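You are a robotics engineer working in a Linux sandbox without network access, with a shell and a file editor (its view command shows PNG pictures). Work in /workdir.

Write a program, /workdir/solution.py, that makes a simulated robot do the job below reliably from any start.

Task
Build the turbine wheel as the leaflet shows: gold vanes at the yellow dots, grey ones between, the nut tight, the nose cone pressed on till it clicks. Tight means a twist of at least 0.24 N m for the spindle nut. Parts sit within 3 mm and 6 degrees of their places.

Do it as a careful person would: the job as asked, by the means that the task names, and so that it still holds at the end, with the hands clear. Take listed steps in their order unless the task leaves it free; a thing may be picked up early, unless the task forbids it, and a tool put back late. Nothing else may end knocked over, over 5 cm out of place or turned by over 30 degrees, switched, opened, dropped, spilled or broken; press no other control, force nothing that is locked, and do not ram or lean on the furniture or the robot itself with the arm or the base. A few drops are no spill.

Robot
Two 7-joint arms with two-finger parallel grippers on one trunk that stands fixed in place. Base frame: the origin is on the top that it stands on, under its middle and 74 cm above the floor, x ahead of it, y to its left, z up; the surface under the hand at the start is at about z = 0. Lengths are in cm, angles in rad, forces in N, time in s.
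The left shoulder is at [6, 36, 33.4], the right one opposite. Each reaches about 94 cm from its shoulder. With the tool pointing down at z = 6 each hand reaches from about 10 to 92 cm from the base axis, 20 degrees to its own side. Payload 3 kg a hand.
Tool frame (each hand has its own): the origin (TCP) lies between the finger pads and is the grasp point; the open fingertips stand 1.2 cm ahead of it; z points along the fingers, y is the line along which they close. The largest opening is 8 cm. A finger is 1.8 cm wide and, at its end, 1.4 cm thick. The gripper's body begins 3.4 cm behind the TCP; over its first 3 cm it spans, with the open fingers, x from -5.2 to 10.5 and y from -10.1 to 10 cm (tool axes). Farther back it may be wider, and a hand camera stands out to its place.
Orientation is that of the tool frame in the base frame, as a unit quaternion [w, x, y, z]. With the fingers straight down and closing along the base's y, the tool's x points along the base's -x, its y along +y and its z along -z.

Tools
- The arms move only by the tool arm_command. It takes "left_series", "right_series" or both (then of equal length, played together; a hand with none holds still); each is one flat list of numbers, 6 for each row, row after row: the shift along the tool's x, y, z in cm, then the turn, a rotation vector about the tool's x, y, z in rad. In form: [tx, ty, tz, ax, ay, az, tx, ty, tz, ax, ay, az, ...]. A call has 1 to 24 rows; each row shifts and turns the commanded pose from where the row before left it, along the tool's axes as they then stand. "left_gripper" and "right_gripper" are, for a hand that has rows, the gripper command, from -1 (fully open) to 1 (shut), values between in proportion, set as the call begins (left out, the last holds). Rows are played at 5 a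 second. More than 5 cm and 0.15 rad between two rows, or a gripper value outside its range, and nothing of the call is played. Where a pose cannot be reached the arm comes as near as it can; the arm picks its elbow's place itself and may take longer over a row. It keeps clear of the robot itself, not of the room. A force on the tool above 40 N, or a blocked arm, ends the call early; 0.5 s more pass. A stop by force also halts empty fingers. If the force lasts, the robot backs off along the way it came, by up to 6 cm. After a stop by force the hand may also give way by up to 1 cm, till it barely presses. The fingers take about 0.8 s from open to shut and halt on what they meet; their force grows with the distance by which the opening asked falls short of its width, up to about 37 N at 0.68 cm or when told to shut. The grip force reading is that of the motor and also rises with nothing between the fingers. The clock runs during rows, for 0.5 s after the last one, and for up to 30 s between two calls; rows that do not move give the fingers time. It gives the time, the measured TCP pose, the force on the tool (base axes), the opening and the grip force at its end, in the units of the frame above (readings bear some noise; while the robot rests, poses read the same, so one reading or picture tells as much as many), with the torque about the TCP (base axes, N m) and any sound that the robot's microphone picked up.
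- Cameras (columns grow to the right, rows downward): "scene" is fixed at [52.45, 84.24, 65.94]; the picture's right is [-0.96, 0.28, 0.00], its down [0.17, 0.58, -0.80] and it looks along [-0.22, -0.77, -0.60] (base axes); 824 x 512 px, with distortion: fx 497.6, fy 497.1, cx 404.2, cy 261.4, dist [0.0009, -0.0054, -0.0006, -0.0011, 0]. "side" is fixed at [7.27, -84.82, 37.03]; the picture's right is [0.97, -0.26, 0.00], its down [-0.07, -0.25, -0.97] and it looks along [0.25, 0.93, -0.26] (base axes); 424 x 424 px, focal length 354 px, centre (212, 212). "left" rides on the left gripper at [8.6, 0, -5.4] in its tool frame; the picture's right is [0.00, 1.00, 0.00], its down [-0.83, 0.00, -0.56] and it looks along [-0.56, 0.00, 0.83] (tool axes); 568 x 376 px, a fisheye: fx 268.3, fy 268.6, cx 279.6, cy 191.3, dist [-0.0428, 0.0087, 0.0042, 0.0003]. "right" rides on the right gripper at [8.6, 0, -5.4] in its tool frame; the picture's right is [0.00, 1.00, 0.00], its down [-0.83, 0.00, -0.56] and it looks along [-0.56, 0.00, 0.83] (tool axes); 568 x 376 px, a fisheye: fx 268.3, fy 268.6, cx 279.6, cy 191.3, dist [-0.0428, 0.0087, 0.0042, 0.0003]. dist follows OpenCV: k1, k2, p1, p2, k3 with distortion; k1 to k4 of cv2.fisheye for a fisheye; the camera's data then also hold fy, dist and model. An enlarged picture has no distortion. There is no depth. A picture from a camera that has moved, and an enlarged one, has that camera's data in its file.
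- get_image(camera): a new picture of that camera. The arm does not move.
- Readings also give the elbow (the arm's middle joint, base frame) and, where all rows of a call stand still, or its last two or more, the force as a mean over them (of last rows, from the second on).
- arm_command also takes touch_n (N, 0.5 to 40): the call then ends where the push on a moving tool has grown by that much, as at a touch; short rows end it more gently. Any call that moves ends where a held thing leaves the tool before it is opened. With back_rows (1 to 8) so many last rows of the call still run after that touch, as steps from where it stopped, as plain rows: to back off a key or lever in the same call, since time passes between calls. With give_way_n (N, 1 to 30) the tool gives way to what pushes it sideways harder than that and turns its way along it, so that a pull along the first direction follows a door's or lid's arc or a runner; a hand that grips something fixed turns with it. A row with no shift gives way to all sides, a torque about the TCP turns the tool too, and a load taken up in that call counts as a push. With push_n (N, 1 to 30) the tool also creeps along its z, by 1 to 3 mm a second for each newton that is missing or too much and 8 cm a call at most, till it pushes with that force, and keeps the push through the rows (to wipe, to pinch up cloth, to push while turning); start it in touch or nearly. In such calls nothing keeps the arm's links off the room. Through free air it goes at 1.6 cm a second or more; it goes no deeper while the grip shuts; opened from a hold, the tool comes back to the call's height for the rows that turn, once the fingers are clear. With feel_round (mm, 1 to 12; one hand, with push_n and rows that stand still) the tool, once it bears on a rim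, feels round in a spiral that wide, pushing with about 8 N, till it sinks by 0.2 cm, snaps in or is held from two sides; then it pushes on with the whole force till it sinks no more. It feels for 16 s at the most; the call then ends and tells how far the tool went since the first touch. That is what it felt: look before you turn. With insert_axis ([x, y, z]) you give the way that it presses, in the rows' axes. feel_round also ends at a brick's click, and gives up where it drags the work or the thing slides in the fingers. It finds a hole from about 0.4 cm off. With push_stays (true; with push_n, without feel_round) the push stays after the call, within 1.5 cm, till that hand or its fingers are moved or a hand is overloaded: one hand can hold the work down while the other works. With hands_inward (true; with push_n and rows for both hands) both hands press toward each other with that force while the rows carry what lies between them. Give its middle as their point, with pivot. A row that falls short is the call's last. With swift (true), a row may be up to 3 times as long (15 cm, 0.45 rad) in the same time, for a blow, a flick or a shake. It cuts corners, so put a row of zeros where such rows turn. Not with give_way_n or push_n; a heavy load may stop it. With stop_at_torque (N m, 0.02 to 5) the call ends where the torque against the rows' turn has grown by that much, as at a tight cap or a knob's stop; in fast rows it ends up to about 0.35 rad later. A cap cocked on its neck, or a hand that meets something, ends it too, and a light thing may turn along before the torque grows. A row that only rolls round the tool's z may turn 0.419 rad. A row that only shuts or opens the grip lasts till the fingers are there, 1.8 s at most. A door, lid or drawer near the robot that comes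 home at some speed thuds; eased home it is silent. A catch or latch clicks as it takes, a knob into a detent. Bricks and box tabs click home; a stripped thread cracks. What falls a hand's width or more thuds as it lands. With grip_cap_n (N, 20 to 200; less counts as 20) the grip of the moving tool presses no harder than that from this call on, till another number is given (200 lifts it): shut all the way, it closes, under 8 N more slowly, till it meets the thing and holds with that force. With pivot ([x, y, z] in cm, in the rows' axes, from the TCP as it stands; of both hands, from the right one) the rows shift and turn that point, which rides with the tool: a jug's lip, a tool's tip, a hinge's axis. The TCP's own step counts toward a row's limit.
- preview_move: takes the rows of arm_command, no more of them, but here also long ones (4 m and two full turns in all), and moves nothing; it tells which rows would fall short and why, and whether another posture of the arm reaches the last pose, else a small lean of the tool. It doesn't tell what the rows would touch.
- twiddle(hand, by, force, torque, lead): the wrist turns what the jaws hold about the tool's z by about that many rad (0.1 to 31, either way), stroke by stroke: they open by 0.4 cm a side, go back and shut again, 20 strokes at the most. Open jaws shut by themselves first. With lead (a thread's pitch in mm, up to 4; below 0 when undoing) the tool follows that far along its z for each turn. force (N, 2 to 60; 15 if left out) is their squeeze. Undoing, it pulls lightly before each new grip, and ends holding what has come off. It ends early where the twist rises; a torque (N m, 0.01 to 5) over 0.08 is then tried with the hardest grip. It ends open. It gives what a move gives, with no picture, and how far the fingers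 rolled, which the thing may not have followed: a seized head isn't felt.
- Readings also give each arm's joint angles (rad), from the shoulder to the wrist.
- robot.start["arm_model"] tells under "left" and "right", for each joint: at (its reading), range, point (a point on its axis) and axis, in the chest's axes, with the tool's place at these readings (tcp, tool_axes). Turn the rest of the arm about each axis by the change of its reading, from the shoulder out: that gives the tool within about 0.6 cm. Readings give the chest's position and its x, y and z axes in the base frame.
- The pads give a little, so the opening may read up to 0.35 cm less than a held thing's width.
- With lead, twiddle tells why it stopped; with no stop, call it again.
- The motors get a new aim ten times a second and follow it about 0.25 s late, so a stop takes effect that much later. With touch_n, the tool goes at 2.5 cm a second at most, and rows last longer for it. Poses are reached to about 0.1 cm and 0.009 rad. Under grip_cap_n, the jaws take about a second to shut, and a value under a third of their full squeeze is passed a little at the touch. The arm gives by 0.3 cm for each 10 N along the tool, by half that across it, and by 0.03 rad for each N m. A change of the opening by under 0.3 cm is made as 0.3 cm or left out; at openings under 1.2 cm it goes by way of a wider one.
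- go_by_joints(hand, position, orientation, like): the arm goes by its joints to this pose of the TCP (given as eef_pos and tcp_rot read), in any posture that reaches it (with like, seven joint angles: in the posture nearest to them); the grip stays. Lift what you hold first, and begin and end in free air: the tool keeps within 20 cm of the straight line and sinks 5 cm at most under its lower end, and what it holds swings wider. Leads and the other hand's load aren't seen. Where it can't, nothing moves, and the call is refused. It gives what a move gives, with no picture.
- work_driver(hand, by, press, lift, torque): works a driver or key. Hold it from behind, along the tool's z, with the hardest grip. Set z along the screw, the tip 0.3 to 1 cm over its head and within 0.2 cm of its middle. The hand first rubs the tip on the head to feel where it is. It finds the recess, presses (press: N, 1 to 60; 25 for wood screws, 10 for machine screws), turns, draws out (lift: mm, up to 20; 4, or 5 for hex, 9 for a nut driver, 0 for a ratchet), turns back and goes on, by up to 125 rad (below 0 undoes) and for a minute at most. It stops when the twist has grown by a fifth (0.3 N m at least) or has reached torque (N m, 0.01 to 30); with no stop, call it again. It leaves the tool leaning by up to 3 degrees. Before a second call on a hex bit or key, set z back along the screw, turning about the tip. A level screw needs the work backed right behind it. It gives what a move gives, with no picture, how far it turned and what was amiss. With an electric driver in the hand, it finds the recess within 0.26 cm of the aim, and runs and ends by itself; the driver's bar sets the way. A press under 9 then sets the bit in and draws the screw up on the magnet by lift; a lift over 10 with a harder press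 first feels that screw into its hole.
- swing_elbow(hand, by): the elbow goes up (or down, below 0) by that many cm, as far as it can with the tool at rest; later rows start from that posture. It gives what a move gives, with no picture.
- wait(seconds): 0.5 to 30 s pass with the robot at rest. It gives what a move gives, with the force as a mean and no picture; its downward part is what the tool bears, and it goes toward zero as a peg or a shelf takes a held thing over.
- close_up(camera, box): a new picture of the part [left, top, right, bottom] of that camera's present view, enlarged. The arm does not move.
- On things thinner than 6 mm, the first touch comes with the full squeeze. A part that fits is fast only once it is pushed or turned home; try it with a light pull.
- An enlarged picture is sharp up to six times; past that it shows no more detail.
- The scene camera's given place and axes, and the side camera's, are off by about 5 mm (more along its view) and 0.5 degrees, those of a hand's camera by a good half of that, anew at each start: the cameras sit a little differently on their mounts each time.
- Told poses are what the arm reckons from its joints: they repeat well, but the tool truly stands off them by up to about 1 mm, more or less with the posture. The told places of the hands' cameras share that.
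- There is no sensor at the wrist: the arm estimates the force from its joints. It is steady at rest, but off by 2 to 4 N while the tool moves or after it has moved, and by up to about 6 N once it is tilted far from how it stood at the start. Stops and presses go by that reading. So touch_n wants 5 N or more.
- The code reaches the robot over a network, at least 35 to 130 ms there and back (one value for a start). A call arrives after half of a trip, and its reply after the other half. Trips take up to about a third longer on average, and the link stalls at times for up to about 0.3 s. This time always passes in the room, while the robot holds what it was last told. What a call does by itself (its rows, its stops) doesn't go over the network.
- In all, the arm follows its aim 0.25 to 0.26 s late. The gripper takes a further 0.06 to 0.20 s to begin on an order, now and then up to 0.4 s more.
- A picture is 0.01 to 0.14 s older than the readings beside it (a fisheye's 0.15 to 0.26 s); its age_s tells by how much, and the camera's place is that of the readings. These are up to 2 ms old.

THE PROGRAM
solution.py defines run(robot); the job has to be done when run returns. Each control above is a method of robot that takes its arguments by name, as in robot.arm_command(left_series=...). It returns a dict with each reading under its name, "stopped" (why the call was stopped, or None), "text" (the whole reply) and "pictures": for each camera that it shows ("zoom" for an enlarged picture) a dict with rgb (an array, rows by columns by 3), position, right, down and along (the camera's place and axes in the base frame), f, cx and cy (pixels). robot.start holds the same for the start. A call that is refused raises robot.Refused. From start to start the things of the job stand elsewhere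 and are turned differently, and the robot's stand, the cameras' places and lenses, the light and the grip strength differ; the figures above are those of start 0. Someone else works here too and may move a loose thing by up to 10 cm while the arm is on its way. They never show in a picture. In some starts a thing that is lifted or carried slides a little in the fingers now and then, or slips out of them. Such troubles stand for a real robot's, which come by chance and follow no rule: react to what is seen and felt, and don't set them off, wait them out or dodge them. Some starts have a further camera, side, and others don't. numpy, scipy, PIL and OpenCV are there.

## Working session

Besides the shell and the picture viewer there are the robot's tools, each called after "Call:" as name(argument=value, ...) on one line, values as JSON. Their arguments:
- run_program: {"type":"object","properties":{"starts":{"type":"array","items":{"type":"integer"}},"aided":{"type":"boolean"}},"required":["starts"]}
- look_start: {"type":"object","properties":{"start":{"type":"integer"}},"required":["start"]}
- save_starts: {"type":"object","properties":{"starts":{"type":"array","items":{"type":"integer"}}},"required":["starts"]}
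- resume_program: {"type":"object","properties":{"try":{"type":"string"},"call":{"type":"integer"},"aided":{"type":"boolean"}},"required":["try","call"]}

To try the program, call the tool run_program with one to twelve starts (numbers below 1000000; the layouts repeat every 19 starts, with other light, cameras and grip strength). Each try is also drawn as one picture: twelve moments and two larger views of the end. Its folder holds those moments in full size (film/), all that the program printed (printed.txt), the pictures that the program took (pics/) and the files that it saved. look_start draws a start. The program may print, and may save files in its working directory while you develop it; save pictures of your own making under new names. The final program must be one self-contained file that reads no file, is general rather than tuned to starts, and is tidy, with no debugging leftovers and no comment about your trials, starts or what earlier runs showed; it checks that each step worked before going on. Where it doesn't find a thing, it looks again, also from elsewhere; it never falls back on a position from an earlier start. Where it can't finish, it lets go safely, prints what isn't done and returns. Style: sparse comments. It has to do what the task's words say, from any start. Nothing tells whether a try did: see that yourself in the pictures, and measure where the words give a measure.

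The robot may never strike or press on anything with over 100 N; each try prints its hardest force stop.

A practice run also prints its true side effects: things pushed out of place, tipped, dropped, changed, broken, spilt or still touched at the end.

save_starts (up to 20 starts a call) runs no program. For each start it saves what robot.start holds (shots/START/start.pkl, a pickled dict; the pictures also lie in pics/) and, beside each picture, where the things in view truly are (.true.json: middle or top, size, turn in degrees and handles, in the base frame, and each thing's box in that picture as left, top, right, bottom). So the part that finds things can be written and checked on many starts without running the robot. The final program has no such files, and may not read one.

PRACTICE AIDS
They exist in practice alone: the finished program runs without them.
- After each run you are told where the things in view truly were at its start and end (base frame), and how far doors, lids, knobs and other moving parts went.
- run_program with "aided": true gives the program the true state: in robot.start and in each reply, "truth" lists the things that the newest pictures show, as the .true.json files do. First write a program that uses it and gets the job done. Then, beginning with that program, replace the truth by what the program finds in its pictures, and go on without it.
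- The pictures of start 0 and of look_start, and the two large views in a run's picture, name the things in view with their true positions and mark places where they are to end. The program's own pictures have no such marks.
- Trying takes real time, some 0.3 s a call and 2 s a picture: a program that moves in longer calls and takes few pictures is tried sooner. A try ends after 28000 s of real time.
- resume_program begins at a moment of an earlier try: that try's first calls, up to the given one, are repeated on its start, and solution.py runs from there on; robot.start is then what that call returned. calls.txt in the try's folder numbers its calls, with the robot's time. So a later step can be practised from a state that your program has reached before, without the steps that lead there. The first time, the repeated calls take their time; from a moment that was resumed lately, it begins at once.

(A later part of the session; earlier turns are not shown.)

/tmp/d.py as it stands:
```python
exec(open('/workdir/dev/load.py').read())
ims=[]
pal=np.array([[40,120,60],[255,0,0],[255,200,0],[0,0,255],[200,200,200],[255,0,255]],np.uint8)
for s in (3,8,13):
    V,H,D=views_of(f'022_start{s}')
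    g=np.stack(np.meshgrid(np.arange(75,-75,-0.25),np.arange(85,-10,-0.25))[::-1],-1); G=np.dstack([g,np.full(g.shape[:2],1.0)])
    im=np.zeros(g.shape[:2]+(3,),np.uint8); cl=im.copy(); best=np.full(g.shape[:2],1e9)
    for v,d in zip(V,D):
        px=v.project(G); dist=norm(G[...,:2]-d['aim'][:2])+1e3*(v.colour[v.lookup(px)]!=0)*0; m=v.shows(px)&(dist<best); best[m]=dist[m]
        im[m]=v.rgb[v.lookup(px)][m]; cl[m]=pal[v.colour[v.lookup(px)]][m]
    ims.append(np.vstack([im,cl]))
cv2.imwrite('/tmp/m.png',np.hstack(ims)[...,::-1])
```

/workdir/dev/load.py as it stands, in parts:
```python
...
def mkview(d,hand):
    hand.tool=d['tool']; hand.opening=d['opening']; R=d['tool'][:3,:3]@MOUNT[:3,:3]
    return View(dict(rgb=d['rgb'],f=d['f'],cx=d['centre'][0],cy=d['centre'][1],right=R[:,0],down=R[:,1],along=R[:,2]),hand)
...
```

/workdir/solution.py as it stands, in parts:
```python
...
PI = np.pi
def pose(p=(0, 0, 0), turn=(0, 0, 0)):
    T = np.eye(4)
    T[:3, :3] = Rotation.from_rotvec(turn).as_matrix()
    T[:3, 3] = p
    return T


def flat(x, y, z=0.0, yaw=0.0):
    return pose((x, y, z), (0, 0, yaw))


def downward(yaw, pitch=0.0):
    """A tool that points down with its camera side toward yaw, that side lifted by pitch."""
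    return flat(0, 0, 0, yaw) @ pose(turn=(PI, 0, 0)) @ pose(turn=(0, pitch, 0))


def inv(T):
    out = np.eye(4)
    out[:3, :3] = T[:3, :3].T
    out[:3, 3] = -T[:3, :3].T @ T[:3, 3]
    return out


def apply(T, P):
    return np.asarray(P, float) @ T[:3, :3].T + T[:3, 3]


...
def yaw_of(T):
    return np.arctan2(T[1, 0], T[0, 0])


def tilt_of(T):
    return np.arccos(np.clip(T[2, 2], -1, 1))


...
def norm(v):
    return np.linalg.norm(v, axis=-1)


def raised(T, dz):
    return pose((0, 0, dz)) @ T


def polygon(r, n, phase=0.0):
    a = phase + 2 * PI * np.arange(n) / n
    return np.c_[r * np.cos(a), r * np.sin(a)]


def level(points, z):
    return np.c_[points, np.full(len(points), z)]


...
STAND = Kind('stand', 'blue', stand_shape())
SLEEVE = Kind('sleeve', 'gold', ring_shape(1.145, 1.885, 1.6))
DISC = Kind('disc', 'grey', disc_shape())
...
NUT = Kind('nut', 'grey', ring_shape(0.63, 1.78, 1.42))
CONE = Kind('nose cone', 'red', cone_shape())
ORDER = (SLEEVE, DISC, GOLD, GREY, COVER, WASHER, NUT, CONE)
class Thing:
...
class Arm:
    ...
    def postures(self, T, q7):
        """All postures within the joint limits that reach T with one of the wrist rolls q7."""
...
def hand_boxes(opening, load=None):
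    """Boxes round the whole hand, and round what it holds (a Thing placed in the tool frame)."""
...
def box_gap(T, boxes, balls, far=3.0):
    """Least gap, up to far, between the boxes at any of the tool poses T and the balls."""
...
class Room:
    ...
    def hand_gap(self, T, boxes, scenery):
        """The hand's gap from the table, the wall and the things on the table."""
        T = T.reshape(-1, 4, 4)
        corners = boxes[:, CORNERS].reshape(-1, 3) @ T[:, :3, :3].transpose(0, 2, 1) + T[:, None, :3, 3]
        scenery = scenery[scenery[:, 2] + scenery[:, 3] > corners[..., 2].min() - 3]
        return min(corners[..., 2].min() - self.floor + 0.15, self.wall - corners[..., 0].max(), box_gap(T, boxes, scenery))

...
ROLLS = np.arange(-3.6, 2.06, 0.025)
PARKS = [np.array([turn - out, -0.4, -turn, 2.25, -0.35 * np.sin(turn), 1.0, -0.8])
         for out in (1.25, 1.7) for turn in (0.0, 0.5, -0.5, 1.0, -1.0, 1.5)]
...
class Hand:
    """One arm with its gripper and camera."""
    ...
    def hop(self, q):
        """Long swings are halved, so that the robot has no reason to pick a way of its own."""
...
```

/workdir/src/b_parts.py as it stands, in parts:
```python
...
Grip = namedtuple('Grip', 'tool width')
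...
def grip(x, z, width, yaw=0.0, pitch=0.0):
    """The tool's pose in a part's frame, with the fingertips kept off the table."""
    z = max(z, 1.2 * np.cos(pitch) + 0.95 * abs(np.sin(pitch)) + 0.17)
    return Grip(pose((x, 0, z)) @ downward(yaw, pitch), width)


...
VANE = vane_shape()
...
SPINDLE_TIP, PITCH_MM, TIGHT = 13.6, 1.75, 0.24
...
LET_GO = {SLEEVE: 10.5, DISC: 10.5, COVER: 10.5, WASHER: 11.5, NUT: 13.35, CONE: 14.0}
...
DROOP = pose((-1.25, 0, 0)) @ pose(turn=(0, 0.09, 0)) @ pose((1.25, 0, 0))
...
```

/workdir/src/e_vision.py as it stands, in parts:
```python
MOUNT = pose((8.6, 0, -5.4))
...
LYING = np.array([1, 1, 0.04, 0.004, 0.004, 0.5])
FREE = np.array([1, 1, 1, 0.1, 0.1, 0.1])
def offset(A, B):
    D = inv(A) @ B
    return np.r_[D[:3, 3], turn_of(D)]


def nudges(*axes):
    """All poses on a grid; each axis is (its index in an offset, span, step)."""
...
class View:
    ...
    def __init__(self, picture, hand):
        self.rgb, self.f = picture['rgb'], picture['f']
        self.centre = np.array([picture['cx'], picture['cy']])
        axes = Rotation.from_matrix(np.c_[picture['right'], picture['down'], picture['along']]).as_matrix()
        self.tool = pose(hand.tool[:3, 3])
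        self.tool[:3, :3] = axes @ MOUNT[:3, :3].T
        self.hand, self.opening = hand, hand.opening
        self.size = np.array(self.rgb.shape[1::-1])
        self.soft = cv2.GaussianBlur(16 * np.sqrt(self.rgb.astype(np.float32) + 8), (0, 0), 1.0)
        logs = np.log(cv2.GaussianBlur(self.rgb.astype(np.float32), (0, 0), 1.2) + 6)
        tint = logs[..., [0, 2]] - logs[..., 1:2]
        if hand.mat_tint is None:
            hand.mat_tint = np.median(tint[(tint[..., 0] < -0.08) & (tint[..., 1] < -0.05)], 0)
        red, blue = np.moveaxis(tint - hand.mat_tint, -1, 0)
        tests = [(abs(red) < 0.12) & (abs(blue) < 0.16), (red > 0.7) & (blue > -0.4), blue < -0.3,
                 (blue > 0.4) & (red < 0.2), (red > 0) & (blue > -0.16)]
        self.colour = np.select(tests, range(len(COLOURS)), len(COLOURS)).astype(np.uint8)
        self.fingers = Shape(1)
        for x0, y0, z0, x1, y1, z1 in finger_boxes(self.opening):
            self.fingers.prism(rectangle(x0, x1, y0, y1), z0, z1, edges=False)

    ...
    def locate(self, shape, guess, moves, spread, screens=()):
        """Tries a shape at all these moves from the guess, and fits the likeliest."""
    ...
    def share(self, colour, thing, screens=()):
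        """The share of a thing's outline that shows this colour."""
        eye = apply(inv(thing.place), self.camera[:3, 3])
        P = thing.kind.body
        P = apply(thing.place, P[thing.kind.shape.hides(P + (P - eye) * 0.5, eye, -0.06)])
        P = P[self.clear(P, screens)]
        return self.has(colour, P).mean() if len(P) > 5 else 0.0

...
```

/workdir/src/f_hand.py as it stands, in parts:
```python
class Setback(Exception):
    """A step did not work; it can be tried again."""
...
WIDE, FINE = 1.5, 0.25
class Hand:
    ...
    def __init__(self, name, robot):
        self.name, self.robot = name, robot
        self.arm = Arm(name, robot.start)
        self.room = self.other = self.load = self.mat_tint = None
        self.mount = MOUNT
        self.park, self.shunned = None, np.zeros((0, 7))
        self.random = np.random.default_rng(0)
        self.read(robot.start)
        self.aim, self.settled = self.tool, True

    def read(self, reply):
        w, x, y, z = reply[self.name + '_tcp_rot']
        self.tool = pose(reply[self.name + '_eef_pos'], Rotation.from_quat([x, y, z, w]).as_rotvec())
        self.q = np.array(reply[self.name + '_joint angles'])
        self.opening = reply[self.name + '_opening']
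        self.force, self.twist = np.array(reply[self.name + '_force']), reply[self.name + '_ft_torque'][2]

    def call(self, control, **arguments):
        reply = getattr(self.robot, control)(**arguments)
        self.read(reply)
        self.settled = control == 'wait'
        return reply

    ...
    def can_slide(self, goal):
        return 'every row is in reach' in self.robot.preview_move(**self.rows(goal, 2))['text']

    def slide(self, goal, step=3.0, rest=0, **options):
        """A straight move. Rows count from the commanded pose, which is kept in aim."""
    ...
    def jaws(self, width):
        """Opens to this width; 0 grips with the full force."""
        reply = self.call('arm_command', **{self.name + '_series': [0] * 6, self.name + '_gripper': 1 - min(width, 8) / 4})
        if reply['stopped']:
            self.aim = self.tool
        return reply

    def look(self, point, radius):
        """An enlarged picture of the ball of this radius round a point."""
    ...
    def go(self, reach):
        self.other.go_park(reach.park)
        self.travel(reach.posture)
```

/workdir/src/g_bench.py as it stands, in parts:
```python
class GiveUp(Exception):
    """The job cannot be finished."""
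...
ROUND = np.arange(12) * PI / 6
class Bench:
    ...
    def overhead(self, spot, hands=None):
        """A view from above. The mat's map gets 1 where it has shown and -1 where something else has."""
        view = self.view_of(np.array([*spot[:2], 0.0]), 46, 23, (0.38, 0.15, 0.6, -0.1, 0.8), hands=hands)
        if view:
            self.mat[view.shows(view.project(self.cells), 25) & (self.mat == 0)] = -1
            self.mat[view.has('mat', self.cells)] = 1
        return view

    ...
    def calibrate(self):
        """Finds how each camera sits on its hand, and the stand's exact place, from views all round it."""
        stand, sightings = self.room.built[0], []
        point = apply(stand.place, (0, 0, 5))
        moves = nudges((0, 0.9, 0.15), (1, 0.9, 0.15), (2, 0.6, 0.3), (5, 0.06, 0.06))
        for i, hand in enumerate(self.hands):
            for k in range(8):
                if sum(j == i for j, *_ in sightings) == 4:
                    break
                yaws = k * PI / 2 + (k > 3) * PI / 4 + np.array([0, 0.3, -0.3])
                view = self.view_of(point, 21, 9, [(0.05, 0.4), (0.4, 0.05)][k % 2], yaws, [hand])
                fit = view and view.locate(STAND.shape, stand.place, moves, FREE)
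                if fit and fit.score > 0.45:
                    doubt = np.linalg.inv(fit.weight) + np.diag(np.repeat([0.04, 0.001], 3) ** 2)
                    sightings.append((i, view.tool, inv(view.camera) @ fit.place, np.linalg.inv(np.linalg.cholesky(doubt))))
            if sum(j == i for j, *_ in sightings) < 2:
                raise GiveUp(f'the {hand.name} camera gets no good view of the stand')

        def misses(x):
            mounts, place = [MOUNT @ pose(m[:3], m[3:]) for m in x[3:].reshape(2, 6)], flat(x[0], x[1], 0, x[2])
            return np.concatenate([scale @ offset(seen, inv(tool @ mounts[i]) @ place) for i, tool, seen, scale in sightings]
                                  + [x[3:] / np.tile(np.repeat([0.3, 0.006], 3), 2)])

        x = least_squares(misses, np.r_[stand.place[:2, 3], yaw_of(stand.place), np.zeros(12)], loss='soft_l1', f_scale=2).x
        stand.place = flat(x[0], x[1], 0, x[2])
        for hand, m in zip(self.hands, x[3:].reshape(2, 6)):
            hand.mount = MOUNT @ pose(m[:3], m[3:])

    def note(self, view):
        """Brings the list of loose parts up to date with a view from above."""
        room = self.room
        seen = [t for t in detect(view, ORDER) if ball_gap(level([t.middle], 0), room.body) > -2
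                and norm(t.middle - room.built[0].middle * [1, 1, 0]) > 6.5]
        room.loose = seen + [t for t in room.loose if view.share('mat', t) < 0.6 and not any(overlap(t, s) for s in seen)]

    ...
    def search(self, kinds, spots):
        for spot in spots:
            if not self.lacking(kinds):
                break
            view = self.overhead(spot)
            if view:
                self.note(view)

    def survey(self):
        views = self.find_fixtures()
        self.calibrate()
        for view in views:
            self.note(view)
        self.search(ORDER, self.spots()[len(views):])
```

View /tmp/m.png

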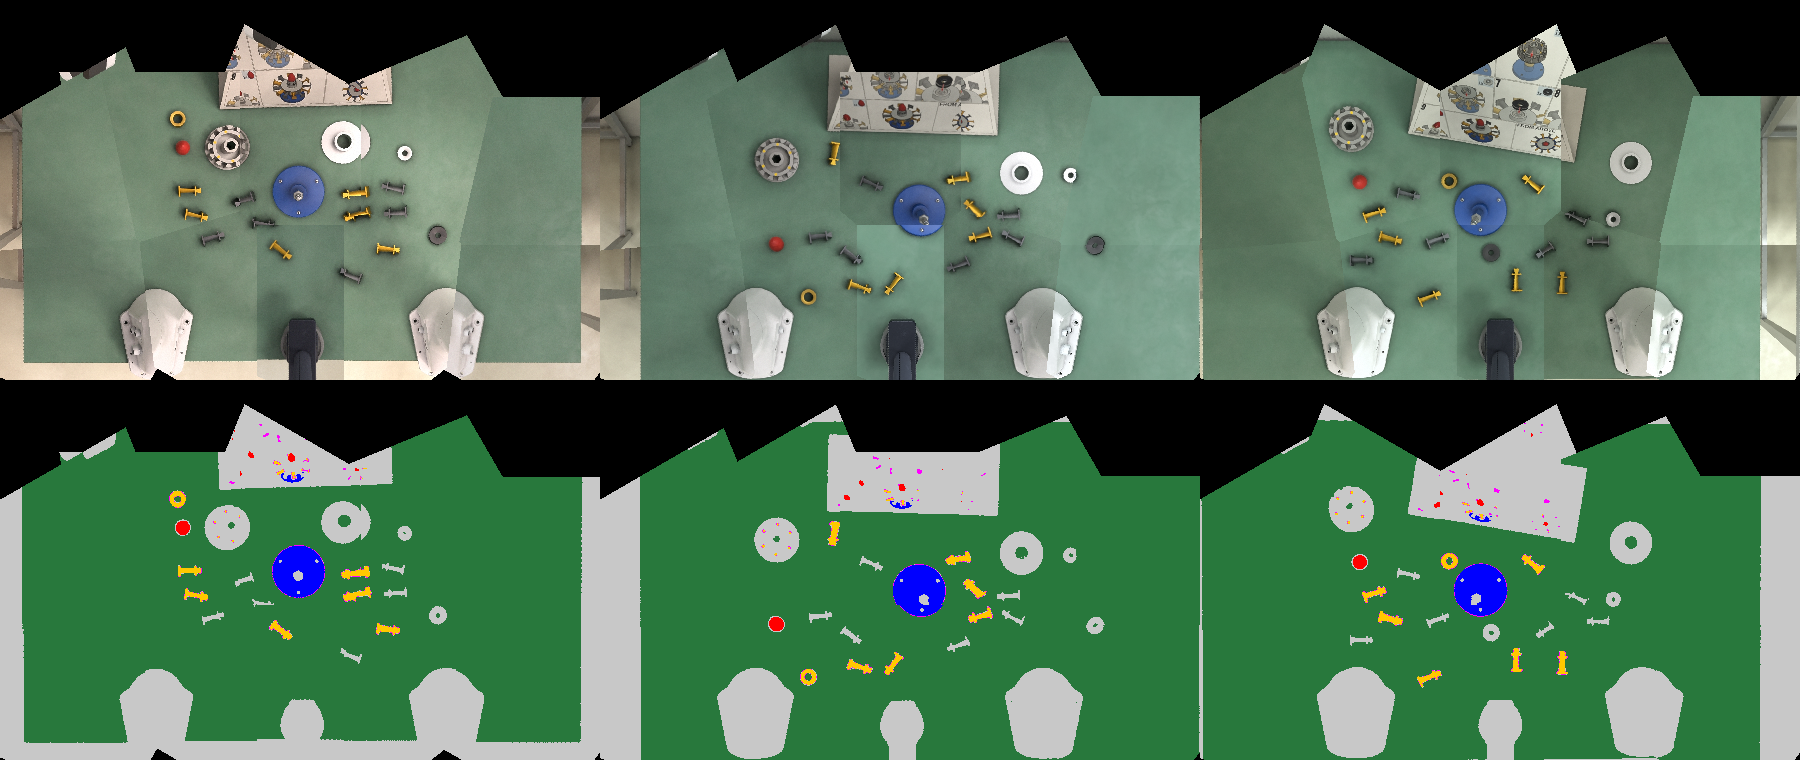

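```bash
cd /workdir && sed -i "s/view.share('mat', t) < 0.6/view.share('mat', t) < 0.95/" src/g_bench.py && python3 - <<'E'
p='src/g_bench.py'; s=open(p).read()
s=s.replace("""        moves = nudges((0, 0.9, 0.15), (1, 0.9, 0.15), (2, 0.6, 0.3), (5, 0.06, 0.06))
""","""        moves = nudges((0, 1, 0.17), (1, 1, 0.17), (2, 0.6, 0.3))
""")
s=s.replace("""                fit = view and view.locate(STAND.shape, stand.place, moves, FREE)
                if fit and fit.score > 0.45:
""","""                if not view:
                    continue
                fit = view.locate(STAND.shape, stand.place, moves, FREE)
                if not sightings:
                    fit = view.locate(STAND.shape, fit.place, nudges((5, PI / 3, 0.02)), FREE)
                    stand.place = flat(*stand.place[:3, 3], yaw_of(fit.place))
                if fit.score > 0.45:
""")
open(p,'w').write(s)
E
cat > src/h_job.py <<'E'


Pick = namedtuple('Pick', 'reach thing place grip path')
Put = namedtuple('Put', 'reach seat place path')
TAKE_GAP, LEAVE_GAP, TOUCH = 1.3, 0.75, 8
# How far a held part may have slid: the jaws leave it only one plane to move in.
HELD = np.array([0.15, 0.1, 0.1, 0.02, 0.04, 0.05])
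SLID = np.array([1, 0.1, 1, 0.02, 0.5, 0.05])
PLACED = np.array([0.1, 0.1, 0.06, 0.003, 0.003, 0.01])
MOUNTED = np.array([0.1, 0.1, 0.06, 0.01, 0.01, 0.06])
NEARBY = nudges((0, 1.05, 0.15), (1, 1.05, 0.15), (5, 0.15, 0.05))
SLIDES = nudges((0, 0.9, 0.13), (2, 0.9, 0.13), (4, 0.5, 0.07))


class Job(Bench):
    def __init__(self, robot):
        super().__init__(robot)
        self.hosts, self.taken = {}, set()

    def seat_place(self, kind, seat):
        return self.hosts[kind.host].place @ kind.seats[seat]

    def seated(self, kind, seat):
        return Thing(kind, self.seat_place(kind, seat) @ (DROOP if kind.shape is VANE else np.eye(4)))

    def free_seats(self, kind):
        return [seat for seat in range(len(kind.seats)) if (kind, seat) not in self.taken]

    def ways_down(self, hand, kind, place, hold, scenery):
        """The best straight way between a hover and a hold on a part that stands at this place."""
        tool, load = place @ hold.tool, Thing(kind, inv(hold.tool))
        boxes = hand_boxes(hold.width + TAKE_GAP, load)
        for out in ((0, 0, 8), -9 * tool[:3, 2], (0, 0, 13)):
            path = [pose(s * np.array(out)) @ tool for s in np.linspace(1, 0, 9)]
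            reach = hand.reach(path, boxes[:-1], scenery, boxes)
            if reach and box_gap(np.array(path[:-1]), boxes[-1:], scenery) > 0.1:
                return reach, path
        return None, None

    def picks(self, thing, grips, hands, scenery=None):
        scenery = self.room.scenery(without=thing) if scenery is None else scenery
        for hold, hand, spin in product(grips, hands, thing.kind.spins):
            place = thing.place @ spin
            reach, path = self.ways_down(hand, thing.kind, place, hold, scenery)
            if reach:
                yield Pick(reach, thing, place, hold, path)

    def way_in(self, kind, place, held):
        """The tool's straight way from its hover to where it lets a part go at this place."""
        tool = place @ inv(held)
        end = max(tool[2, 3] + 0.03, LET_GO.get(kind, 0))
        start = tool[2, 3] + 4.2 if kind.shape is VANE else tool[2, 3] - place[2, 3] + SPINDLE_TIP + 2.6
        return [raised(tool, z - tool[2, 3]) for z in np.linspace(start, end, 7)]

    def puts(self, hand, load, width):
        kind, scenery = load.kind, self.room.scenery()
        boxes = hand_boxes(width + LEAVE_GAP, load)
        for seat, spin in product(self.free_seats(kind), kind.spins):
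            place = self.seat_place(kind, seat) @ spin
            path = self.way_in(kind, place, load.place)
            reach = hand.reach(path, boxes[:-1], scenery, boxes)
            if reach:
                yield Put(reach, seat, place, path)

    def plan(self, things):
        """The best pick that lets the same hand build the part in. Parts with few ways go first."""
        kind, options = things[0].kind, []
        for hand, hold in product(self.hands, kind.grips):
            puts = list(self.puts(hand, Thing(kind, inv(hold.tool)), hold.width))
            if puts:
                effort = min(put.reach.cost for put in puts) + 3 * tilt_of(hold.tool @ downward(0))
                options += [(effort + pick.reach.cost, pick) for t in things for pick in self.picks(t, [hold], [hand])]
        ways = {t: len({pick.reach.hand for _, pick in options if pick.thing is t}) for t in things}
        return min(options, key=lambda o: o[0] + 0.3 * ways[o[1].thing], default=(0, None))[1]

    def steer(self, hand, goal, view, **options):
        """Slides so that the tool, as it stood for this view, comes to the goal."""
        goal = goal @ inv(view.tool) @ view.aim
        if not hand.can_slide(goal):
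            hand.shunned = np.vstack([hand.shunned, hand.q])
            raise Setback(f'the {hand.name} arm cannot go on from this posture')
        return hand.slide(goal, **options)

    def check_load(self, hand):
        if hand.load and hand.opening < hand.grip.width - 0.7:
            name, hand.load = hand.load.kind.name, None
            self.to_check.append(hand.tool[:2, 3])
            raise Setback(f'the {name} slipped out of the fingers')

    def take(self, pick):
        hand, thing, kind = pick.reach.hand, pick.thing, pick.thing.kind
        hand.jaws(pick.grip.width + TAKE_GAP)
        hand.go(pick.reach)
        view = hand.look(thing.middle, kind.radius + 2)
        others = [t for t in self.room.built + self.room.loose if t is not thing]
        fit = view.locate(kind.shape, pick.place, NEARBY, LYING, self.room.built)
        if fit.score < 0.4 or view.share(kind.colour, Thing(kind, fit.place), others) < 0.35:
            self.room.loose.remove(thing)
            self.to_check.append(thing.middle)
            raise Setback(f'the {kind.name} is not where it was')
        thing.place = place = flat(*fit.place[:2, 3], 0, yaw_of(fit.place))
        path = np.array([place @ inv(pick.place) @ T for T in pick.path])
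        if self.room.hand_gap(path, hand_boxes(hand.opening), self.room.scenery(without=thing)) < FINE - 0.1:
            raise Setback(f'the {kind.name} needs another grip')
        self.steer(hand, path[0], view)
        hover = hand.aim
        reply = self.steer(hand, path[4], view, step=2)
        if not reply['stopped']:
            reply = self.steer(hand, path[-1], view, step=0.4, touch_n=TOUCH)
        if not reply['stopped']:
            hand.jaws(0)
            if abs(hand.opening - pick.grip.width + 0.1) < 0.35:
                held = inv(hand.tool) @ place
                held[1, 3] = inv(pick.grip.tool)[1, 3]
                hand.load, hand.grip = Thing(kind, held), pick.grip
                self.room.loose.remove(thing)
            else:
                hand.jaws(pick.grip.width + TAKE_GAP)
        hand.slide(hover, step=1.5)
        if not hand.load:
            self.to_check.append(thing.middle)
            raise Setback(f'the fingers missed the {kind.name}')
        self.check_load(hand)

    def see_load(self, hand, view):
        """Measures how the part sits in the fingers now."""
        load = hand.load
        guess = view.tool @ load.place
        firm = view.fit(load.kind.shape, guess, HELD, reaches=(10, 6, 4, 3))
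        slid = view.locate(load.kind.shape, guess, SLIDES, SLID)
        fit = slid if slid.score > firm.score + 0.06 else firm
        if fit.score < 0.3:
            raise Setback(f'the {load.kind.name} is not to be made out in the fingers')
        load.place = inv(view.tool) @ fit.place

    def see_host(self, kind, view):
        host = self.hosts[kind.host]
        screens = [t for t in self.room.built if t is not host]
        if view.hand.load:
            screens.append(Thing(kind, view.tool @ view.hand.load.place))
        fit = view.fit(host.kind.shape, host.place, PLACED if host.kind is STAND else MOUNTED, screens)
        return fit.place if fit.score > 0.25 else host.place

    def look_over(self, hand, kind):
        """One picture of both the fingers and the wheel."""
        eye, host = (hand.tool @ hand.mount)[:3, 3], self.hosts[kind.host].place
        P = np.vstack([apply(hand.tool @ hand.load.place, kind.shape.skin) if hand.load else hand.tool[:3, 3],
                       apply(host, level(polygon(5.5, 12), 1))]) - eye
        P /= norm(P)[:, None]
        middle = (P.min(0) + P.max(0)) / 2
        return hand.look(eye + middle, norm(middle) * np.tan(np.arccos((P @ middle).min() / norm(middle)) + 0.04))

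    def line_up(self, hand, put):
        """Corrects the hover till the part is seen right over its seat. Gives the last view and the way in."""
        kind = hand.load.kind
        spin = inv(self.hosts[kind.host].place) @ put.place
        for _ in range(4):
            view = self.look_over(hand, kind)
            self.check_load(hand)
            self.see_load(hand, view)
            path = np.array(self.way_in(kind, self.see_host(kind, view) @ spin, hand.load.place))
            if self.room.hand_gap(path, hand_boxes(hand.opening + LEAVE_GAP), self.room.scenery()) < 0:
                break
            error = offset(view.tool, path[0])
            self.steer(hand, path[0], view, step=1)
            if norm(error[:3]) < 0.3 and norm(error[3:]) < 0.05:
                return view, path
        raise Setback(f'the {kind.name} does not line up')

    def fit_in(self, hand):
        kind = hand.load.kind
        puts = list(self.puts(hand, hand.load, hand.grip.width))
        if not puts:
            raise Setback(f'no seat is in reach with this hold on the {kind.name}')
        rival = {put.seat for put in self.puts(hand.other, hand.load, hand.grip.width)} if len(kind.seats) > 1 else ()
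        put = min(puts, key=lambda p: p.reach.cost + 1.0 * (p.seat in rival))
        hand.go(put.reach)
        self.check_load(hand)
        view, path = self.line_up(hand, put)
        hover = hand.aim
        reply = self.steer(hand, path[-1], view, step=0.25, touch_n=TOUCH)
        self.check_load(hand)
        if reply['stopped'] and hand.tool[2, 3] - path[-1, 2, 3] > 0.45:
            hand.slide(hover, step=1)
            raise Setback(f'the {kind.name} caught on the way in')
        if kind is CONE:
            self.press_cone(hand)
        hand.load = None
        hand.jaws(hand.grip.width + LEAVE_GAP)
        if kind is NUT:
            self.screw_nut(hand)
        hand.slide(raised(hand.aim, hover[2, 3] - hand.aim[2, 3]), step=1.5)
        self.inspect(hand, kind, put.seat)

    def inspect(self, hand, kind, seat):
        hand.jaws(8)
        view = self.look_over(hand, kind)
        thing = self.seated(kind, seat)
        thing.place = self.see_host(kind, view) @ inv(self.hosts[kind.host].place) @ thing.place
        spread = np.array([0.1, 0.1, 0.5, 0.05, 0.05, 0.05])
        fit = view.locate(kind.shape, thing.place, nudges((2, 1.5, 0.1)), spread, self.room.built)
        error = offset(thing.place, fit.place)
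        print('inspect', kind.name, seat, error, round(fit.score, 2), round(view.share(kind.colour, Thing(kind, fit.place), self.room.built), 2))
        self.taken.add((kind, seat))
        self.room.built.append(self.seated(kind, seat))
        if kind is DISC:
            self.hosts[DISC] = self.room.built[-1]
        if kind.host is DISC:
            pass

    def screw_nut(self, hand):
        axis = self.hosts[STAND].place[:2, 3]
        for _ in range(5):
            reply = hand.call('twiddle', hand=hand.name, by=31, force=15, torque=TIGHT + 0.01, lead=PITCH_MM)
            hand.aim = hand.tool
            print(reply['stopped'], hand.tool[:3, 3], axis)
            if 'torque' in (reply['stopped'] or ''):
                break

    def press_cone(self, hand):
        for _ in range(6):
            reply = hand.slide(raised(hand.aim, -0.15), step=0.1)
            print('press', hand.aim[2, 3], hand.tool[2, 3], hand.force, reply.get('heard'))
            if reply.get('heard'):
                break
        hand.slide(raised(hand.aim, hand.tool[2, 3] - hand.aim[2, 3]))

    def finished_wheel(self):
        things = [self.hosts[STAND]] + [self.seated(kind, seat) for kind in ORDER for seat in range(len(kind.seats))]
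        return np.vstack([self.room.leaflet] + [level(apply(t.place, t.kind.shape.skin), 0) for t in things])

    def set_aside(self, hand):
        """Stands the held part on bare mat, where it can be taken with a grip to build with."""
        kind, stand, scenery = hand.load.kind, self.hosts[STAND].place[:3, 3], self.room.scenery()
        room = cv2.distanceTransform(np.uint8(self.mat > 0), cv2.DIST_L2, 3)
        spots = self.cells[::3, ::3][room[::3, ::3] > kind.radius + 2]
        spots = spots[(cdist(spots, scenery[:, :3]).min(1) > kind.radius + 2.5) & (norm(spots - stand) > 12 + kind.radius)]
        spots = spots[np.argsort(norm(spots - stand) + 0.2 * norm(spots - hand.tool[:3, 3]))]
        hold, later = Grip(inv(hand.load.place), hand.grip.width), np.vstack([scenery, self.finished_wheel()])
        for need, spot, yaw in product((2, 1), spots[:40], ROUND):
            place = flat(*spot, yaw)
            reach, path = self.ways_down(hand, kind, raised(place, 0.05), hold, scenery)
            if reach and sum(any(self.picks(Thing(kind, place), kind.grips[:1], [h], later)) for h in self.hands) >= need:
                break
        else:
            raise Setback(f'there is no room to put the {kind.name} down')
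        hand.go(reach)
        self.check_load(hand)
        hand.slide(path[4], step=2)
        hand.slide(path[-1], step=0.3, touch_n=TOUCH)
        self.check_load(hand)
        hand.load = None
        hand.jaws(hold.width + TAKE_GAP)
        self.room.loose.append(Thing(kind, place))
        hand.slide(path[0], step=1.5)

    def move_aside(self, things):
        for hold in things[0].kind.spare_grips:
            picks = [pick for thing in things for pick in self.picks(thing, [hold], self.hands)]
            if picks:
                pick = min(picks, key=lambda p: p.reach.cost)
                self.take(pick)
                return self.set_aside(pick.reach.hand)
        raise Setback(f'the {things[0].kind.name} is out of reach')

    def make_room(self):
        """Parts that the growing wheel would put out of reach are moved away first."""
        wheel, stand = self.finished_wheel(), self.hosts[STAND].place[:3, 3]
        for thing in list(self.room.loose):
            if thing.kind not in (SLEEVE, DISC) and norm(thing.middle - stand) < 24:
                if not any(self.picks(thing, thing.kind.grips, self.hands, wheel)):
                    self.move_aside([thing])

    def add(self, kind):
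        hand = next((hand for hand in self.hands if hand.load), None)
        if not hand:
            while self.to_check:
                view = self.overhead(self.to_check.pop())
                if view:
                    self.note(view)
            self.search([kind], self.spots())
            things = [t for t in self.room.loose if t.kind is kind]
            if not things:
                raise GiveUp(f'a {kind.name} is nowhere to be seen')
            pick = self.plan(things)
            if not pick:
                return self.move_aside(things)
            self.take(pick)
            hand = pick.reach.hand
        self.fit_in(hand)

    def build(self):
        self.to_check = []
        self.survey()
        self.hosts[STAND] = self.room.built[0]
        self.hosts[DISC] = self.seated(DISC, 0)
        self.make_room()
        for kind in ORDER:
            setbacks = 0
            while self.free_seats(kind):
                try:
                    self.add(kind)
                except Setback as setback:
                    print(f'{kind.name}: {setback}')
                    setbacks += 1
                    if setbacks > 5:
                        raise GiveUp(str(setback))


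def run(robot):
    job = Job(robot)
    try:
        job.build()
    except GiveUp as reason:
        print('Not finished:', reason)
E
python3 - <<'E'
p='/workdir/src/e_vision.py'; s=open(p).read()
s=s.replace("self.hand, self.opening = hand, hand.opening","self.hand, self.aim, self.opening = hand, hand.aim, hand.opening")
open(p,'w').write(s)
p='/workdir/src/f_hand.py'; s=open(p).read()
s=s.replace("self.room = self.other = self.load = self.mat_tint = None","self.room = self.other = self.load = self.grip = self.mat_tint = None")
open(p,'w').write(s)
p='/workdir/dev/load.py'; s=open(p).read()
s=s.replace("hand.tool=d['tool'];","hand.tool=hand.aim=d['tool'];")
open(p,'w').write(s)
E
cat > dev/trace.py <<'E'


import pickle,time,traceback
np.set_printoptions(precision=3,suppress=True,linewidth=200)
LOG=open('trace.txt','w'); VIEWS=[]; DEPTH=[0]
def log(*a): print(*a,file=LOG,flush=True)
def _wrap(cls,name,after=None,before=None):
    f=getattr(cls,name)
    def g(self,*a,**k):
        if before: before(self,*a,**k)
        r=f(self,*a,**k)
        if after: after(self,r,*a,**k)
        return r
    setattr(cls,name,g)
NC=[0]
def _call(h,r,control,**a):
    extra={k:v for k,v in a.items() if 'series' not in k and k not in('like','orientation','position','hand')}
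    log(f"  t={r['time']:.0f} {h.name[0]} {control[:7]} {extra} -> {h.tool[:3,3]} F{h.force} M{h.twist} o={h.opening} g={r[h.name+'_finger_force']}",'STOP '+r['stopped'] if r['stopped'] else '','HEARD '+str(r.get('heard')) if r.get('heard') else '')
_wrap(Hand,'call',_call)
def _look(h,v,point,radius):
    v.n=len(VIEWS); v.rec=dict(hand=h.name,jpg=cv2.imencode('.png',v.rgb)[1],f=v.f,centre=v.centre,tool=v.tool,aim=v.aim,opening=v.opening,mount=h.mount,tint=h.mat_tint,fits=[],
        load=h.load and (h.load.kind.name,h.load.place.copy()),built=[(t.kind.name,t.place.copy()) for t in h.room.built])
    VIEWS.append(v.rec); log(f' view {v.n} f={v.f:.0f} tool-aim',offset(h.aim,v.tool))
_wrap(Hand,'look',_look)
_NAMES={id(k.shape):k.name for k in (STAND,)+ORDER}
def _in(*a,**k): DEPTH[0]+=1
def _fit(what):
    def g(v,r,shape,guess,*a,**k):
        DEPTH[0]-=1
        if DEPTH[0]==0:
            v.rec['fits'].append((what,_NAMES[id(shape)],guess.copy(),r.place.copy(),r.score)); log(f'   {what} {_NAMES[id(shape)]} score {r.score:.2f} off',offset(guess,r.place))
    return g
_wrap(View,'fit',_fit('fit'),_in); _wrap(View,'locate',_fit('locate'),_in)
_detect=detect
def detect(view,kinds):
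    DEPTH[0]+=1; r=_detect(view,kinds); DEPTH[0]-=1
    log('   detect',view.n,[(t.kind.name,*t.middle[:2].round(1).tolist()) for t in r]); return r
for _n in ('take','fit_in','set_aside','move_aside','make_room','calibrate','inspect','screw_nut','press_cone','add'):
    if hasattr(Job,_n): _wrap(Job,_n,None,lambda s,*a,_n=_n,**k: log('==',_n,[getattr(x,'name',None) or (x.thing.kind.name,x.reach.hand.name,x.thing.middle[:2],round(tilt_of(x.grip.tool@downward(0)),2)) for x in a if hasattr(x,'name') or hasattr(x,'thing')],'cpu',round(time.process_time())))
_wrap(Bench,'survey',lambda s,r: log('stand',s.room.built[0].place[:2,3],np.degrees(yaw_of(s.room.built[0].place)),[offset(MOUNT,h.mount) for h in s.hands]))
_si=Setback.__init__
def _sb(self,*a): log('!! SETBACK',*a); _si(self,*a)
Setback.__init__=_sb
_run=run
def run(robot):
    try: _run(robot)
    except Exception: print(traceback.format_exc()[-1500:]); log(traceback.format_exc())
    finally: pickle.dump(VIEWS,open('views.pkl','wb'))
E
cat > dev/mk.sh <<'E'
#!/bin/bash
cd /workdir; cat src/*.py "$@" > solution.py; python3 -c "import ast;ast.parse(open('solution.py').read())"
E
chmod +x dev/mk.sh; dev/mk.sh dev/trace.py; python3 /tmp/d.py >/dev/null; python3 -c "import pyflakes" 2>&1 | tail -1
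```

```text
ModuleNotFoundError: No module named 'pyflakes'
```

Call:
run_program(starts=[0])

```text
start 0: the program ran to its end; ended at 382 s after 293 calls; force stops 0; side effects: tw blade is still touched; picture: runs/023_start0/film.png
truly, at the start (base frame, cm): brass sleeve middle [45.7, 44.4, 0.8], turned -49.0 degrees; turbine disc middle [47.7, 18.6, 2.1], turned 90.0 degrees; gold turbine vane middle [23.7, 4.4, 1.1], turned 67.0 degrees; grey turbine vane middle [24.1, 18.2, 1.1], turned 117.0 degrees; gold turbine vane middle [30.2, 15.6, 1.1], turned 81.0 degrees; grey turbine vane middle [36.1, 14.3, 1.1], turned 101.0 degrees; gold turbine vane middle [35.0, 28.6, 1.1], turned 54.0 degrees; grey turbine vane middle [11.5, 15.5, 1.1], turned 126.0 degrees; gold turbine vane middle [18.1, -10.5, 1.1], turned -117.0 degrees; grey turbine vane middle [25.9, -5.8, 1.1], turned -109.0 degrees; gold turbine vane middle [47.4, -5.1, 1.1], turned -127.0 degrees; grey turbine vane middle [33.4, -13.5, 1.1], turned -56.0 degrees; gold turbine vane middle [30.4, -24.6, 1.1], turned -128.0 degrees; grey turbine vane middle [37.2, -29.1, 1.1], turned -86.0 degrees; cover plate middle [47.4, -20.4, 1.0], turned -8.0 degrees; thick washer middle [13.0, -18.9, 0.5], turned -145.0 degrees
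truly, at the end (base frame, cm): brass sleeve middle [37.5, 0.0, 4.8], turned -107.0 degrees; turbine disc middle [37.5, 0.0, 7.7], turned 90.0 degrees; gold turbine vane middle [43.5, -3.4, 6.8], turned -30.0 degrees; grey turbine vane middle [24.1, 18.2, 1.1], turned 117.0 degrees; gold turbine vane middle [30.2, 15.6, 1.1], turned 81.0 degrees; grey turbine vane middle [36.1, 14.3, 1.1], turned 101.0 degrees; gold turbine vane middle [43.5, 3.5, 6.9], turned 30.0 degrees; grey turbine vane middle [11.5, 15.5, 1.1], turned 126.0 degrees; gold turbine vane middle [37.5, 6.9, 6.9], turned 90.0 degrees; grey turbine vane middle [25.9, -5.8, 1.1], turned -109.0 degrees; gold turbine vane middle [31.5, -3.5, 6.9], turned -150.0 degrees; grey turbine vane middle [33.4, -13.5, 1.1], turned -56.0 degrees; gold turbine vane middle [30.5, -24.4, 9.0], turned -128.0 degrees; grey turbine vane middle [37.2, -29.1, 1.1], turned -86.0 degrees; cover plate middle [47.4, -20.4, 1.0], turned -8.0 degrees; thick washer middle [13.0, -18.9, 0.5], turned -145.0 degrees
inspect sleeve 0 [ 0.026 -0.009  0.023  0.003 -0.001 -0.   ] 0.87 0.78
inspect disc 0 [-0.01   0.004  0.024  0.    -0.    -0.004] 0.9 0.98
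inspect gold vane 3 [-0.068  0.004 -0.008  0.004 -0.039 -0.002] 0.94 0.97
inspect gold vane 0 [-0.048  0.001  0.033 -0.003  0.028 -0.001] 0.7 0.97
inspect gold vane 5 [-0.105  0.002 -0.037  0.001  0.013  0.001] 0.93 0.97
inspect gold vane 1 [-0.065 -0.003  0.008  0.004 -0.032 -0.004] 0.96 0.97
gold vane: the robot finds no way for the left arm
gold vane: the robot finds no way for the left arm
gold vane: the robot finds no way for the left arm
gold vane: the robot finds no way for the right arm
gold vane: the robot finds no way for the right arm
gold vane: the robot finds no way for the right arm
Not finished: the robot finds no way for the right arm
```

```bash
cd /workdir && grep -n "stand \[" runs/023_start0/trace.txt; awk '/== add/{n++} n==3' runs/023_start0/trace.txt | cut -c1-170; tail -32 runs/023_start0/trace.txt | cut -c1-170 | grep -v "^  t=" | head -20; tail -5 runs/023_start0/calls.txt | cut -c1-500
```

```text
64:stand [37.498  0.027] -0.25091947615318766 [array([-0.103, -0.02 ,  0.142,  0.001, -0.003,  0.006]), array([ 0.169, -0.012,  0.551, -0.004, -0.005,  0.001])]
== add ['gold vane'] cpu 18
== take [('gold vane', 'left', array([ 25., -15.]), np.float64(0.0))] cpu 19
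  t=205 l arm_com {'left_gripper': 0.02499999999999991} -> [37.55  0.15 20.44] F[ 1.6 -0.7 -1. ] M0.02 o=3.88 g=0.1  
  t=208 l go_by_j {} -> [ 22.18 -15.05  10.  ] F[ 1.9 -0.1  1.5] M0.06 o=3.88 g=0.2  
  t=209 l wait {'seconds': 0.5} -> [ 22.2  -15.04  10.01] F[ 2.  -0.2  1.4] M0.06 o=3.88 g=0.0  
 view 21 f=944 tool-aim [-0.05  -0.04  -0.01  -0.003 -0.     0.003]
   locate grey vane score 0.96 off [-0.113 -0.101 -0.019 -0.     0.001 -0.006]
  t=210 l arm_com {} -> [ 22.22 -14.85   9.99] F[ 1.4 -0.6  0. ] M0.15 o=3.88 g=0.1  
  t=212 l arm_com {} -> [ 22.2  -14.85   5.98] F[ 0.2 -0.2  1.3] M0.0 o=3.88 g=0.1  
  t=214 l arm_com {'touch_n': 8} -> [ 22.23 -14.83   1.99] F[0.7 0.7 1.7] M0.02 o=3.88 g=0.0  
  t=215 l arm_com {'left_gripper': 1.0} -> [ 22.23 -14.83   1.99] F[0.7 0.5 1.8] M0.01 o=2.55 g=37.1  
  t=217 l arm_com {} -> [ 22.24 -14.82   9.91] F[ 1.  -0.3 -0.4] M0.2 o=2.55 g=37.3  
== fit_in ['left'] cpu 19
  t=219 l go_by_j {} -> [29.09 -4.77 12.03] F[ 0.6 -0.9  0.2] M0.16 o=2.55 g=37.1  
  t=220 l wait {'seconds': 0.5} -> [29.05 -4.79 12.13] F[ 0.2 -0.8 -0.4] M0.01 o=2.55 g=37.0  
 view 22 f=842 tool-aim [-0.009  0.003 -0.04  -0.002  0.002  0.002]
   fit grey vane score 0.90 off [-0.034  0.012  0.005 -0.003  0.003 -0.002]
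   locate grey vane score 0.90 off [-0.061  0.011 -0.009 -0.003  0.007 -0.002]
   fit disc score 0.82 off [ 0.05  -0.025  0.036  0.003  0.    -0.003]
  t=221 l arm_com {} -> [29.05 -4.79 12.1 ] F[ 0.3 -0.9 -0.4] M0.0 o=2.55 g=37.0  
  t=225 l arm_com {'touch_n': 8} -> [29.08 -4.8   7.91] F[0.4 0.4 1.8] M0.08 o=2.55 g=37.1  
  t=226 l arm_com {'left_gripper': 0.16249999999999998} -> [29.08 -4.8   7.79] F[ 0.5 -0.1  1.5] M0.01 o=3.37 g=0.0  
  t=228 l arm_com {} -> [29.07 -4.79 12.  ] F[ 0.5 -0.4 -0.5] M0.16 o=3.37 g=0.0  
== inspect ['left', 'gold vane'] cpu 19
  t=229 l arm_com {'left_gripper': -1.0} -> [29.08 -4.79 11.98] F[ 0.5 -0.3 -0.5] M0.15 o=7.99 g=0.2  
  t=230 l wait {'seconds': 0.5} -> [29.08 -4.79 11.98] F[ 0.6 -0.3 -0.5] M0.16 o=7.99 g=0.1  
 view 23 f=720 tool-aim [-0.022 -0.013  0.111 -0.003 -0.     0.004]
   fit disc score 0.79 off [ 0.024 -0.052  0.029  0.001  0.    -0.001]
   locate grey vane score 0.94 off [-0.068  0.004 -0.008  0.004 -0.039 -0.002]
!! SETBACK the robot finds no way for the left arm
== add ['gold vane'] cpu 25
== take [('gold vane', 'left', array([ 30.538, -24.696]), np.float64(0.0))] cpu 25
!! SETBACK the robot finds no way for the left arm
== add ['gold vane'] cpu 25
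== take [('gold vane', 'right', array([ 30.538, -24.696]), np.float64(0.0))] cpu 26
 view 33 f=922 tool-aim [ 0.049 -0.046  0.017  0.004 -0.001  0.001]
   locate grey vane score 0.93 off [-0.119 -0.157 -0.045  0.     0.001 -0.018]
== fit_in ['right'] cpu 26
!! SETBACK the robot finds no way for the right arm
== add ['gold vane'] cpu 26
== fit_in ['right'] cpu 26
!! SETBACK the robot finds no way for the right arm
== add ['gold vane'] cpu 26
== fit_in ['right'] cpu 26
!! SETBACK the robot finds no way for the right arm
265 373.6 s arm_command
266 373.7 s preview_move
267 376.2 s arm_command
268 377.4 s arm_command
269 380.1 s arm_command
```

```bash
cd /workdir && grep -v "^   \|^ view" runs/023_start0/trace.txt | tail -32 | cut -c1-150; ls runs/023_start0; grep -c . runs/023_start0/calls.txt; grep -i refus runs/023_start0/calls.txt | head -3
```

```text
  t=347 l go_by_j {} -> [ 32.17 -21.89  21.  ] F[-0.3 -1.3  1.4] M0.14 o=3.88 g=0.2  
  t=348 l go_by_j {} -> [ 32.28 -21.93  21.  ] F[-0.1 -0.5  0.4] M0.16 o=3.88 g=0.0  
  t=348 l go_by_j {} -> [ 32.27 -21.93  20.99] F[-0.1 -0.5  0.4] M0.16 o=3.88 g=0.1  
!! SETBACK the robot finds no way for the left arm
== add ['gold vane'] cpu 25
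== take [('gold vane', 'left', array([ 30.538, -24.696]), np.float64(0.0))] cpu 25
  t=350 l arm_com {'left_gripper': 0.02499999999999991} -> [ 32.27 -21.93  20.99] F[-0.1 -0.5  0.4] M0.16 o=3.88 g=0.1  
  t=353 l go_by_j {} -> [ 30.24 -19.84  50.43] F[2.1 2.2 2.2] M0.08 o=3.88 g=0.1  
  t=356 l go_by_j {} -> [ 29.16 -19.89  20.97] F[ 0.7 -0.4  1.5] M0.02 o=3.88 g=0.1  
  t=358 l go_by_j {} -> [ 28.89 -27.    31.04] F[0.2 0.7 0.7] M0.21 o=3.88 g=0.1  
!! SETBACK the robot finds no way for the left arm
== add ['gold vane'] cpu 25
== take [('gold vane', 'right', array([ 30.538, -24.696]), np.float64(0.0))] cpu 26
  t=359 r arm_com {'right_gripper': 0.02499999999999991} -> [ 21.47 -82.38  45.74] F[ 2.2 -2.1  1.1] M-0.05 o=3.98 g=0.1  
  t=362 l go_by_j {} -> [61.41 32.93 53.02] F[ 0.8 -1.1  0. ] M0.1 o=3.88 g=0.1  
  t=364 l go_by_j {} -> [21.37 82.37 45.74] F[ 1.  -0.6  0.4] M0.18 o=3.88 g=0.1  
  t=368 r go_by_j {} -> [ 55.21 -57.85  28.31] F[1.3 0.2 2.9] M-0.05 o=3.98 g=0.1  
  t=370 r go_by_j {} -> [ 28.8  -27.04   9.98] F[ 1.9 -0.7  1. ] M-0.02 o=3.98 g=0.0  
  t=371 r wait {'seconds': 0.5} -> [ 28.83 -27.04   9.98] F[ 1.9 -0.7  0.9] M-0.03 o=3.98 g=0.2  
  t=372 r arm_com {} -> [ 28.68 -26.73  10.1 ] F[ 1.5 -0.4  0.1] M-0.09 o=3.98 g=0.0  
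  t=374 r arm_com {} -> [ 28.68 -26.73   6.06] F[ 0.7 -0.8  0.5] M0.09 o=3.98 g=0.2  
  t=376 r arm_com {'touch_n': 8} -> [ 28.65 -26.77   2.06] F[ 0.5 -1.7  0.1] M0.09 o=3.98 g=0.1  
  t=377 r arm_com {'right_gripper': 1.0} -> [ 28.65 -26.78   2.08] F[ 0.8 -1.7  0.7] M0.08 o=2.55 g=36.9  
  t=380 r arm_com {} -> [ 28.74 -26.62  10.  ] F[ 1.3 -1.1 -0.4] M0.0 o=2.55 g=36.5  
== fit_in ['right'] cpu 26
!! SETBACK the robot finds no way for the right arm
== add ['gold vane'] cpu 26
== fit_in ['right'] cpu 26
!! SETBACK the robot finds no way for the right arm
== add ['gold vane'] cpu 26
== fit_in ['right'] cpu 26
!! SETBACK the robot finds no way for the right arm
calls.txt
film
film.png
pics
printed.txt
solution.py
trace.txt
views.pkl
269
```

```bash
cd /workdir && python3 - <<'E'
p='dev/trace.py'; s=open(p).read()
s=s.replace("_wrap(Hand,'call',_call)","""_wrap(Hand,'call',_call)
_hc=Hand.call; NOW=[0]
def _hc2(h,control,**a):
    try: r=_hc(h,control,**a); NOW[0]=r['time']; return r
    except h.robot.Refused as e: log('  REFUSED',h.name,control,e,'q',h.q,'to',np.array(a.get('like',0)),np.array(a.get('position',0))); raise
Hand.call=_hc2
import io,zlib
def _consts(robot): return [robot,STAND,*ORDER,*PARKS]
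def _dump(job):
    ids={id(c):i for i,c in enumerate(_consts(job.hands[0].robot))}; cl={Job:'Job',Hand:'Hand',Arm:'Arm',Room:'Room',Thing:'Thing',Grip:'Grip'}
    class P(pickle.Pickler):
        def persistent_id(s,o): return cl.get(o) if isinstance(o,type) else ids.get(id(o))
    b=io.BytesIO(); P(b).dump(job); return zlib.compress(b.getvalue())
def _undump(data,robot):
    class U(pickle.Unpickler):
        def persistent_load(s,i): return globals()[i] if isinstance(i,str) else _consts(robot)[i]
    return U(io.BytesIO(zlib.decompress(data))).load()
STATES={}
def _save(job,*a):
    job.hands[0].robot.wait(seconds=0.5) if 0 else None
    STATES[NOW[0]]=_dump(job); log('## state',NOW[0])
_wrap(Job,'add',None,_save)""")
s=s.replace("finally: pickle.dump(VIEWS,open('views.pkl','wb'))","finally: pickle.dump(VIEWS,open('views.pkl','wb')); pickle.dump(STATES,open('states.pkl','wb'))")
open(p,'w').write(s)
p='src/h_job.py'; s=open(p).read()
s=s.replace("""    def build(self):
        self.to_check = []
        self.survey()
        self.hosts[STAND] = self.room.built[0]
        self.hosts[DISC] = self.seated(DISC, 0)
        self.make_room()
""","""    def prepare(self):
        self.survey()
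        self.hosts[STAND] = self.room.built[0]
        self.hosts[DISC] = self.seated(DISC, 0)
        self.make_room()

    def build(self):
""").replace("self.hosts, self.taken = {}, set()","self.hosts, self.taken, self.to_check = {}, set(), []").replace("        job.build()","        job.prepare()\n        job.build()")
open(p,'w').write(s)
E
cat > dev/resume.py <<'E'
# resume.py run time [extra.py] -> writes solution.py that goes on from that saved state; prints the call number
import sys,pickle,base64,subprocess
run,t=sys.argv[1],float(sys.argv[2])
S=pickle.load(open(f'/workdir/runs/{run}/states.pkl','rb')); k=min(S,key=lambda x:abs(x-t))
calls=[l.split() for l in open(f'/workdir/runs/{run}/calls.txt') if l.split()[0].isdigit()]
n=[c for c in calls if float(c[1])<=k+0.11 and c[3] not in('preview_move','close_up')][-1]
open('/tmp/res.py','w').write(f'''
import base64
_STATE=base64.b64decode({base64.b64encode(S[k])!r})
_J=Job
def Job(robot):
    global Job
    Job=_J
    job=_undump(_STATE,robot)
    for h in job.hands: h.read(robot.start); h.settled=False
    job.prepare=lambda: job.__dict__.pop('prepare')
    return job
''')
subprocess.run(['/workdir/dev/mk.sh','dev/trace.py','/tmp/res.py']+sys.argv[3:]); print(k,n)
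E
cat > /tmp/probe.py <<'E'

def run(robot):
    hands=[Hand(n,robot) for n in('left','right')]
    h=hands[1]; print(h.q,hands[0].q)
    for dz,dy in((0,0),(4,0),(4,6)):
        T=pose((0,dy,dz))@h.tool; o=h.arm.postures(T,ROLLS); q=o[norm(o-h.q).argmin()]
        try: h.hop(q); print('ok',q,h.q)
        except robot.Refused as e: print(e,q)
E
dev/mk.sh /tmp/probe.py; head -3 runs/023_start0/calls.txt
```

```text
1 3.1 s go_by_joints
2 5.1 s go_by_joints
3 7.3 s go_by_joints
```

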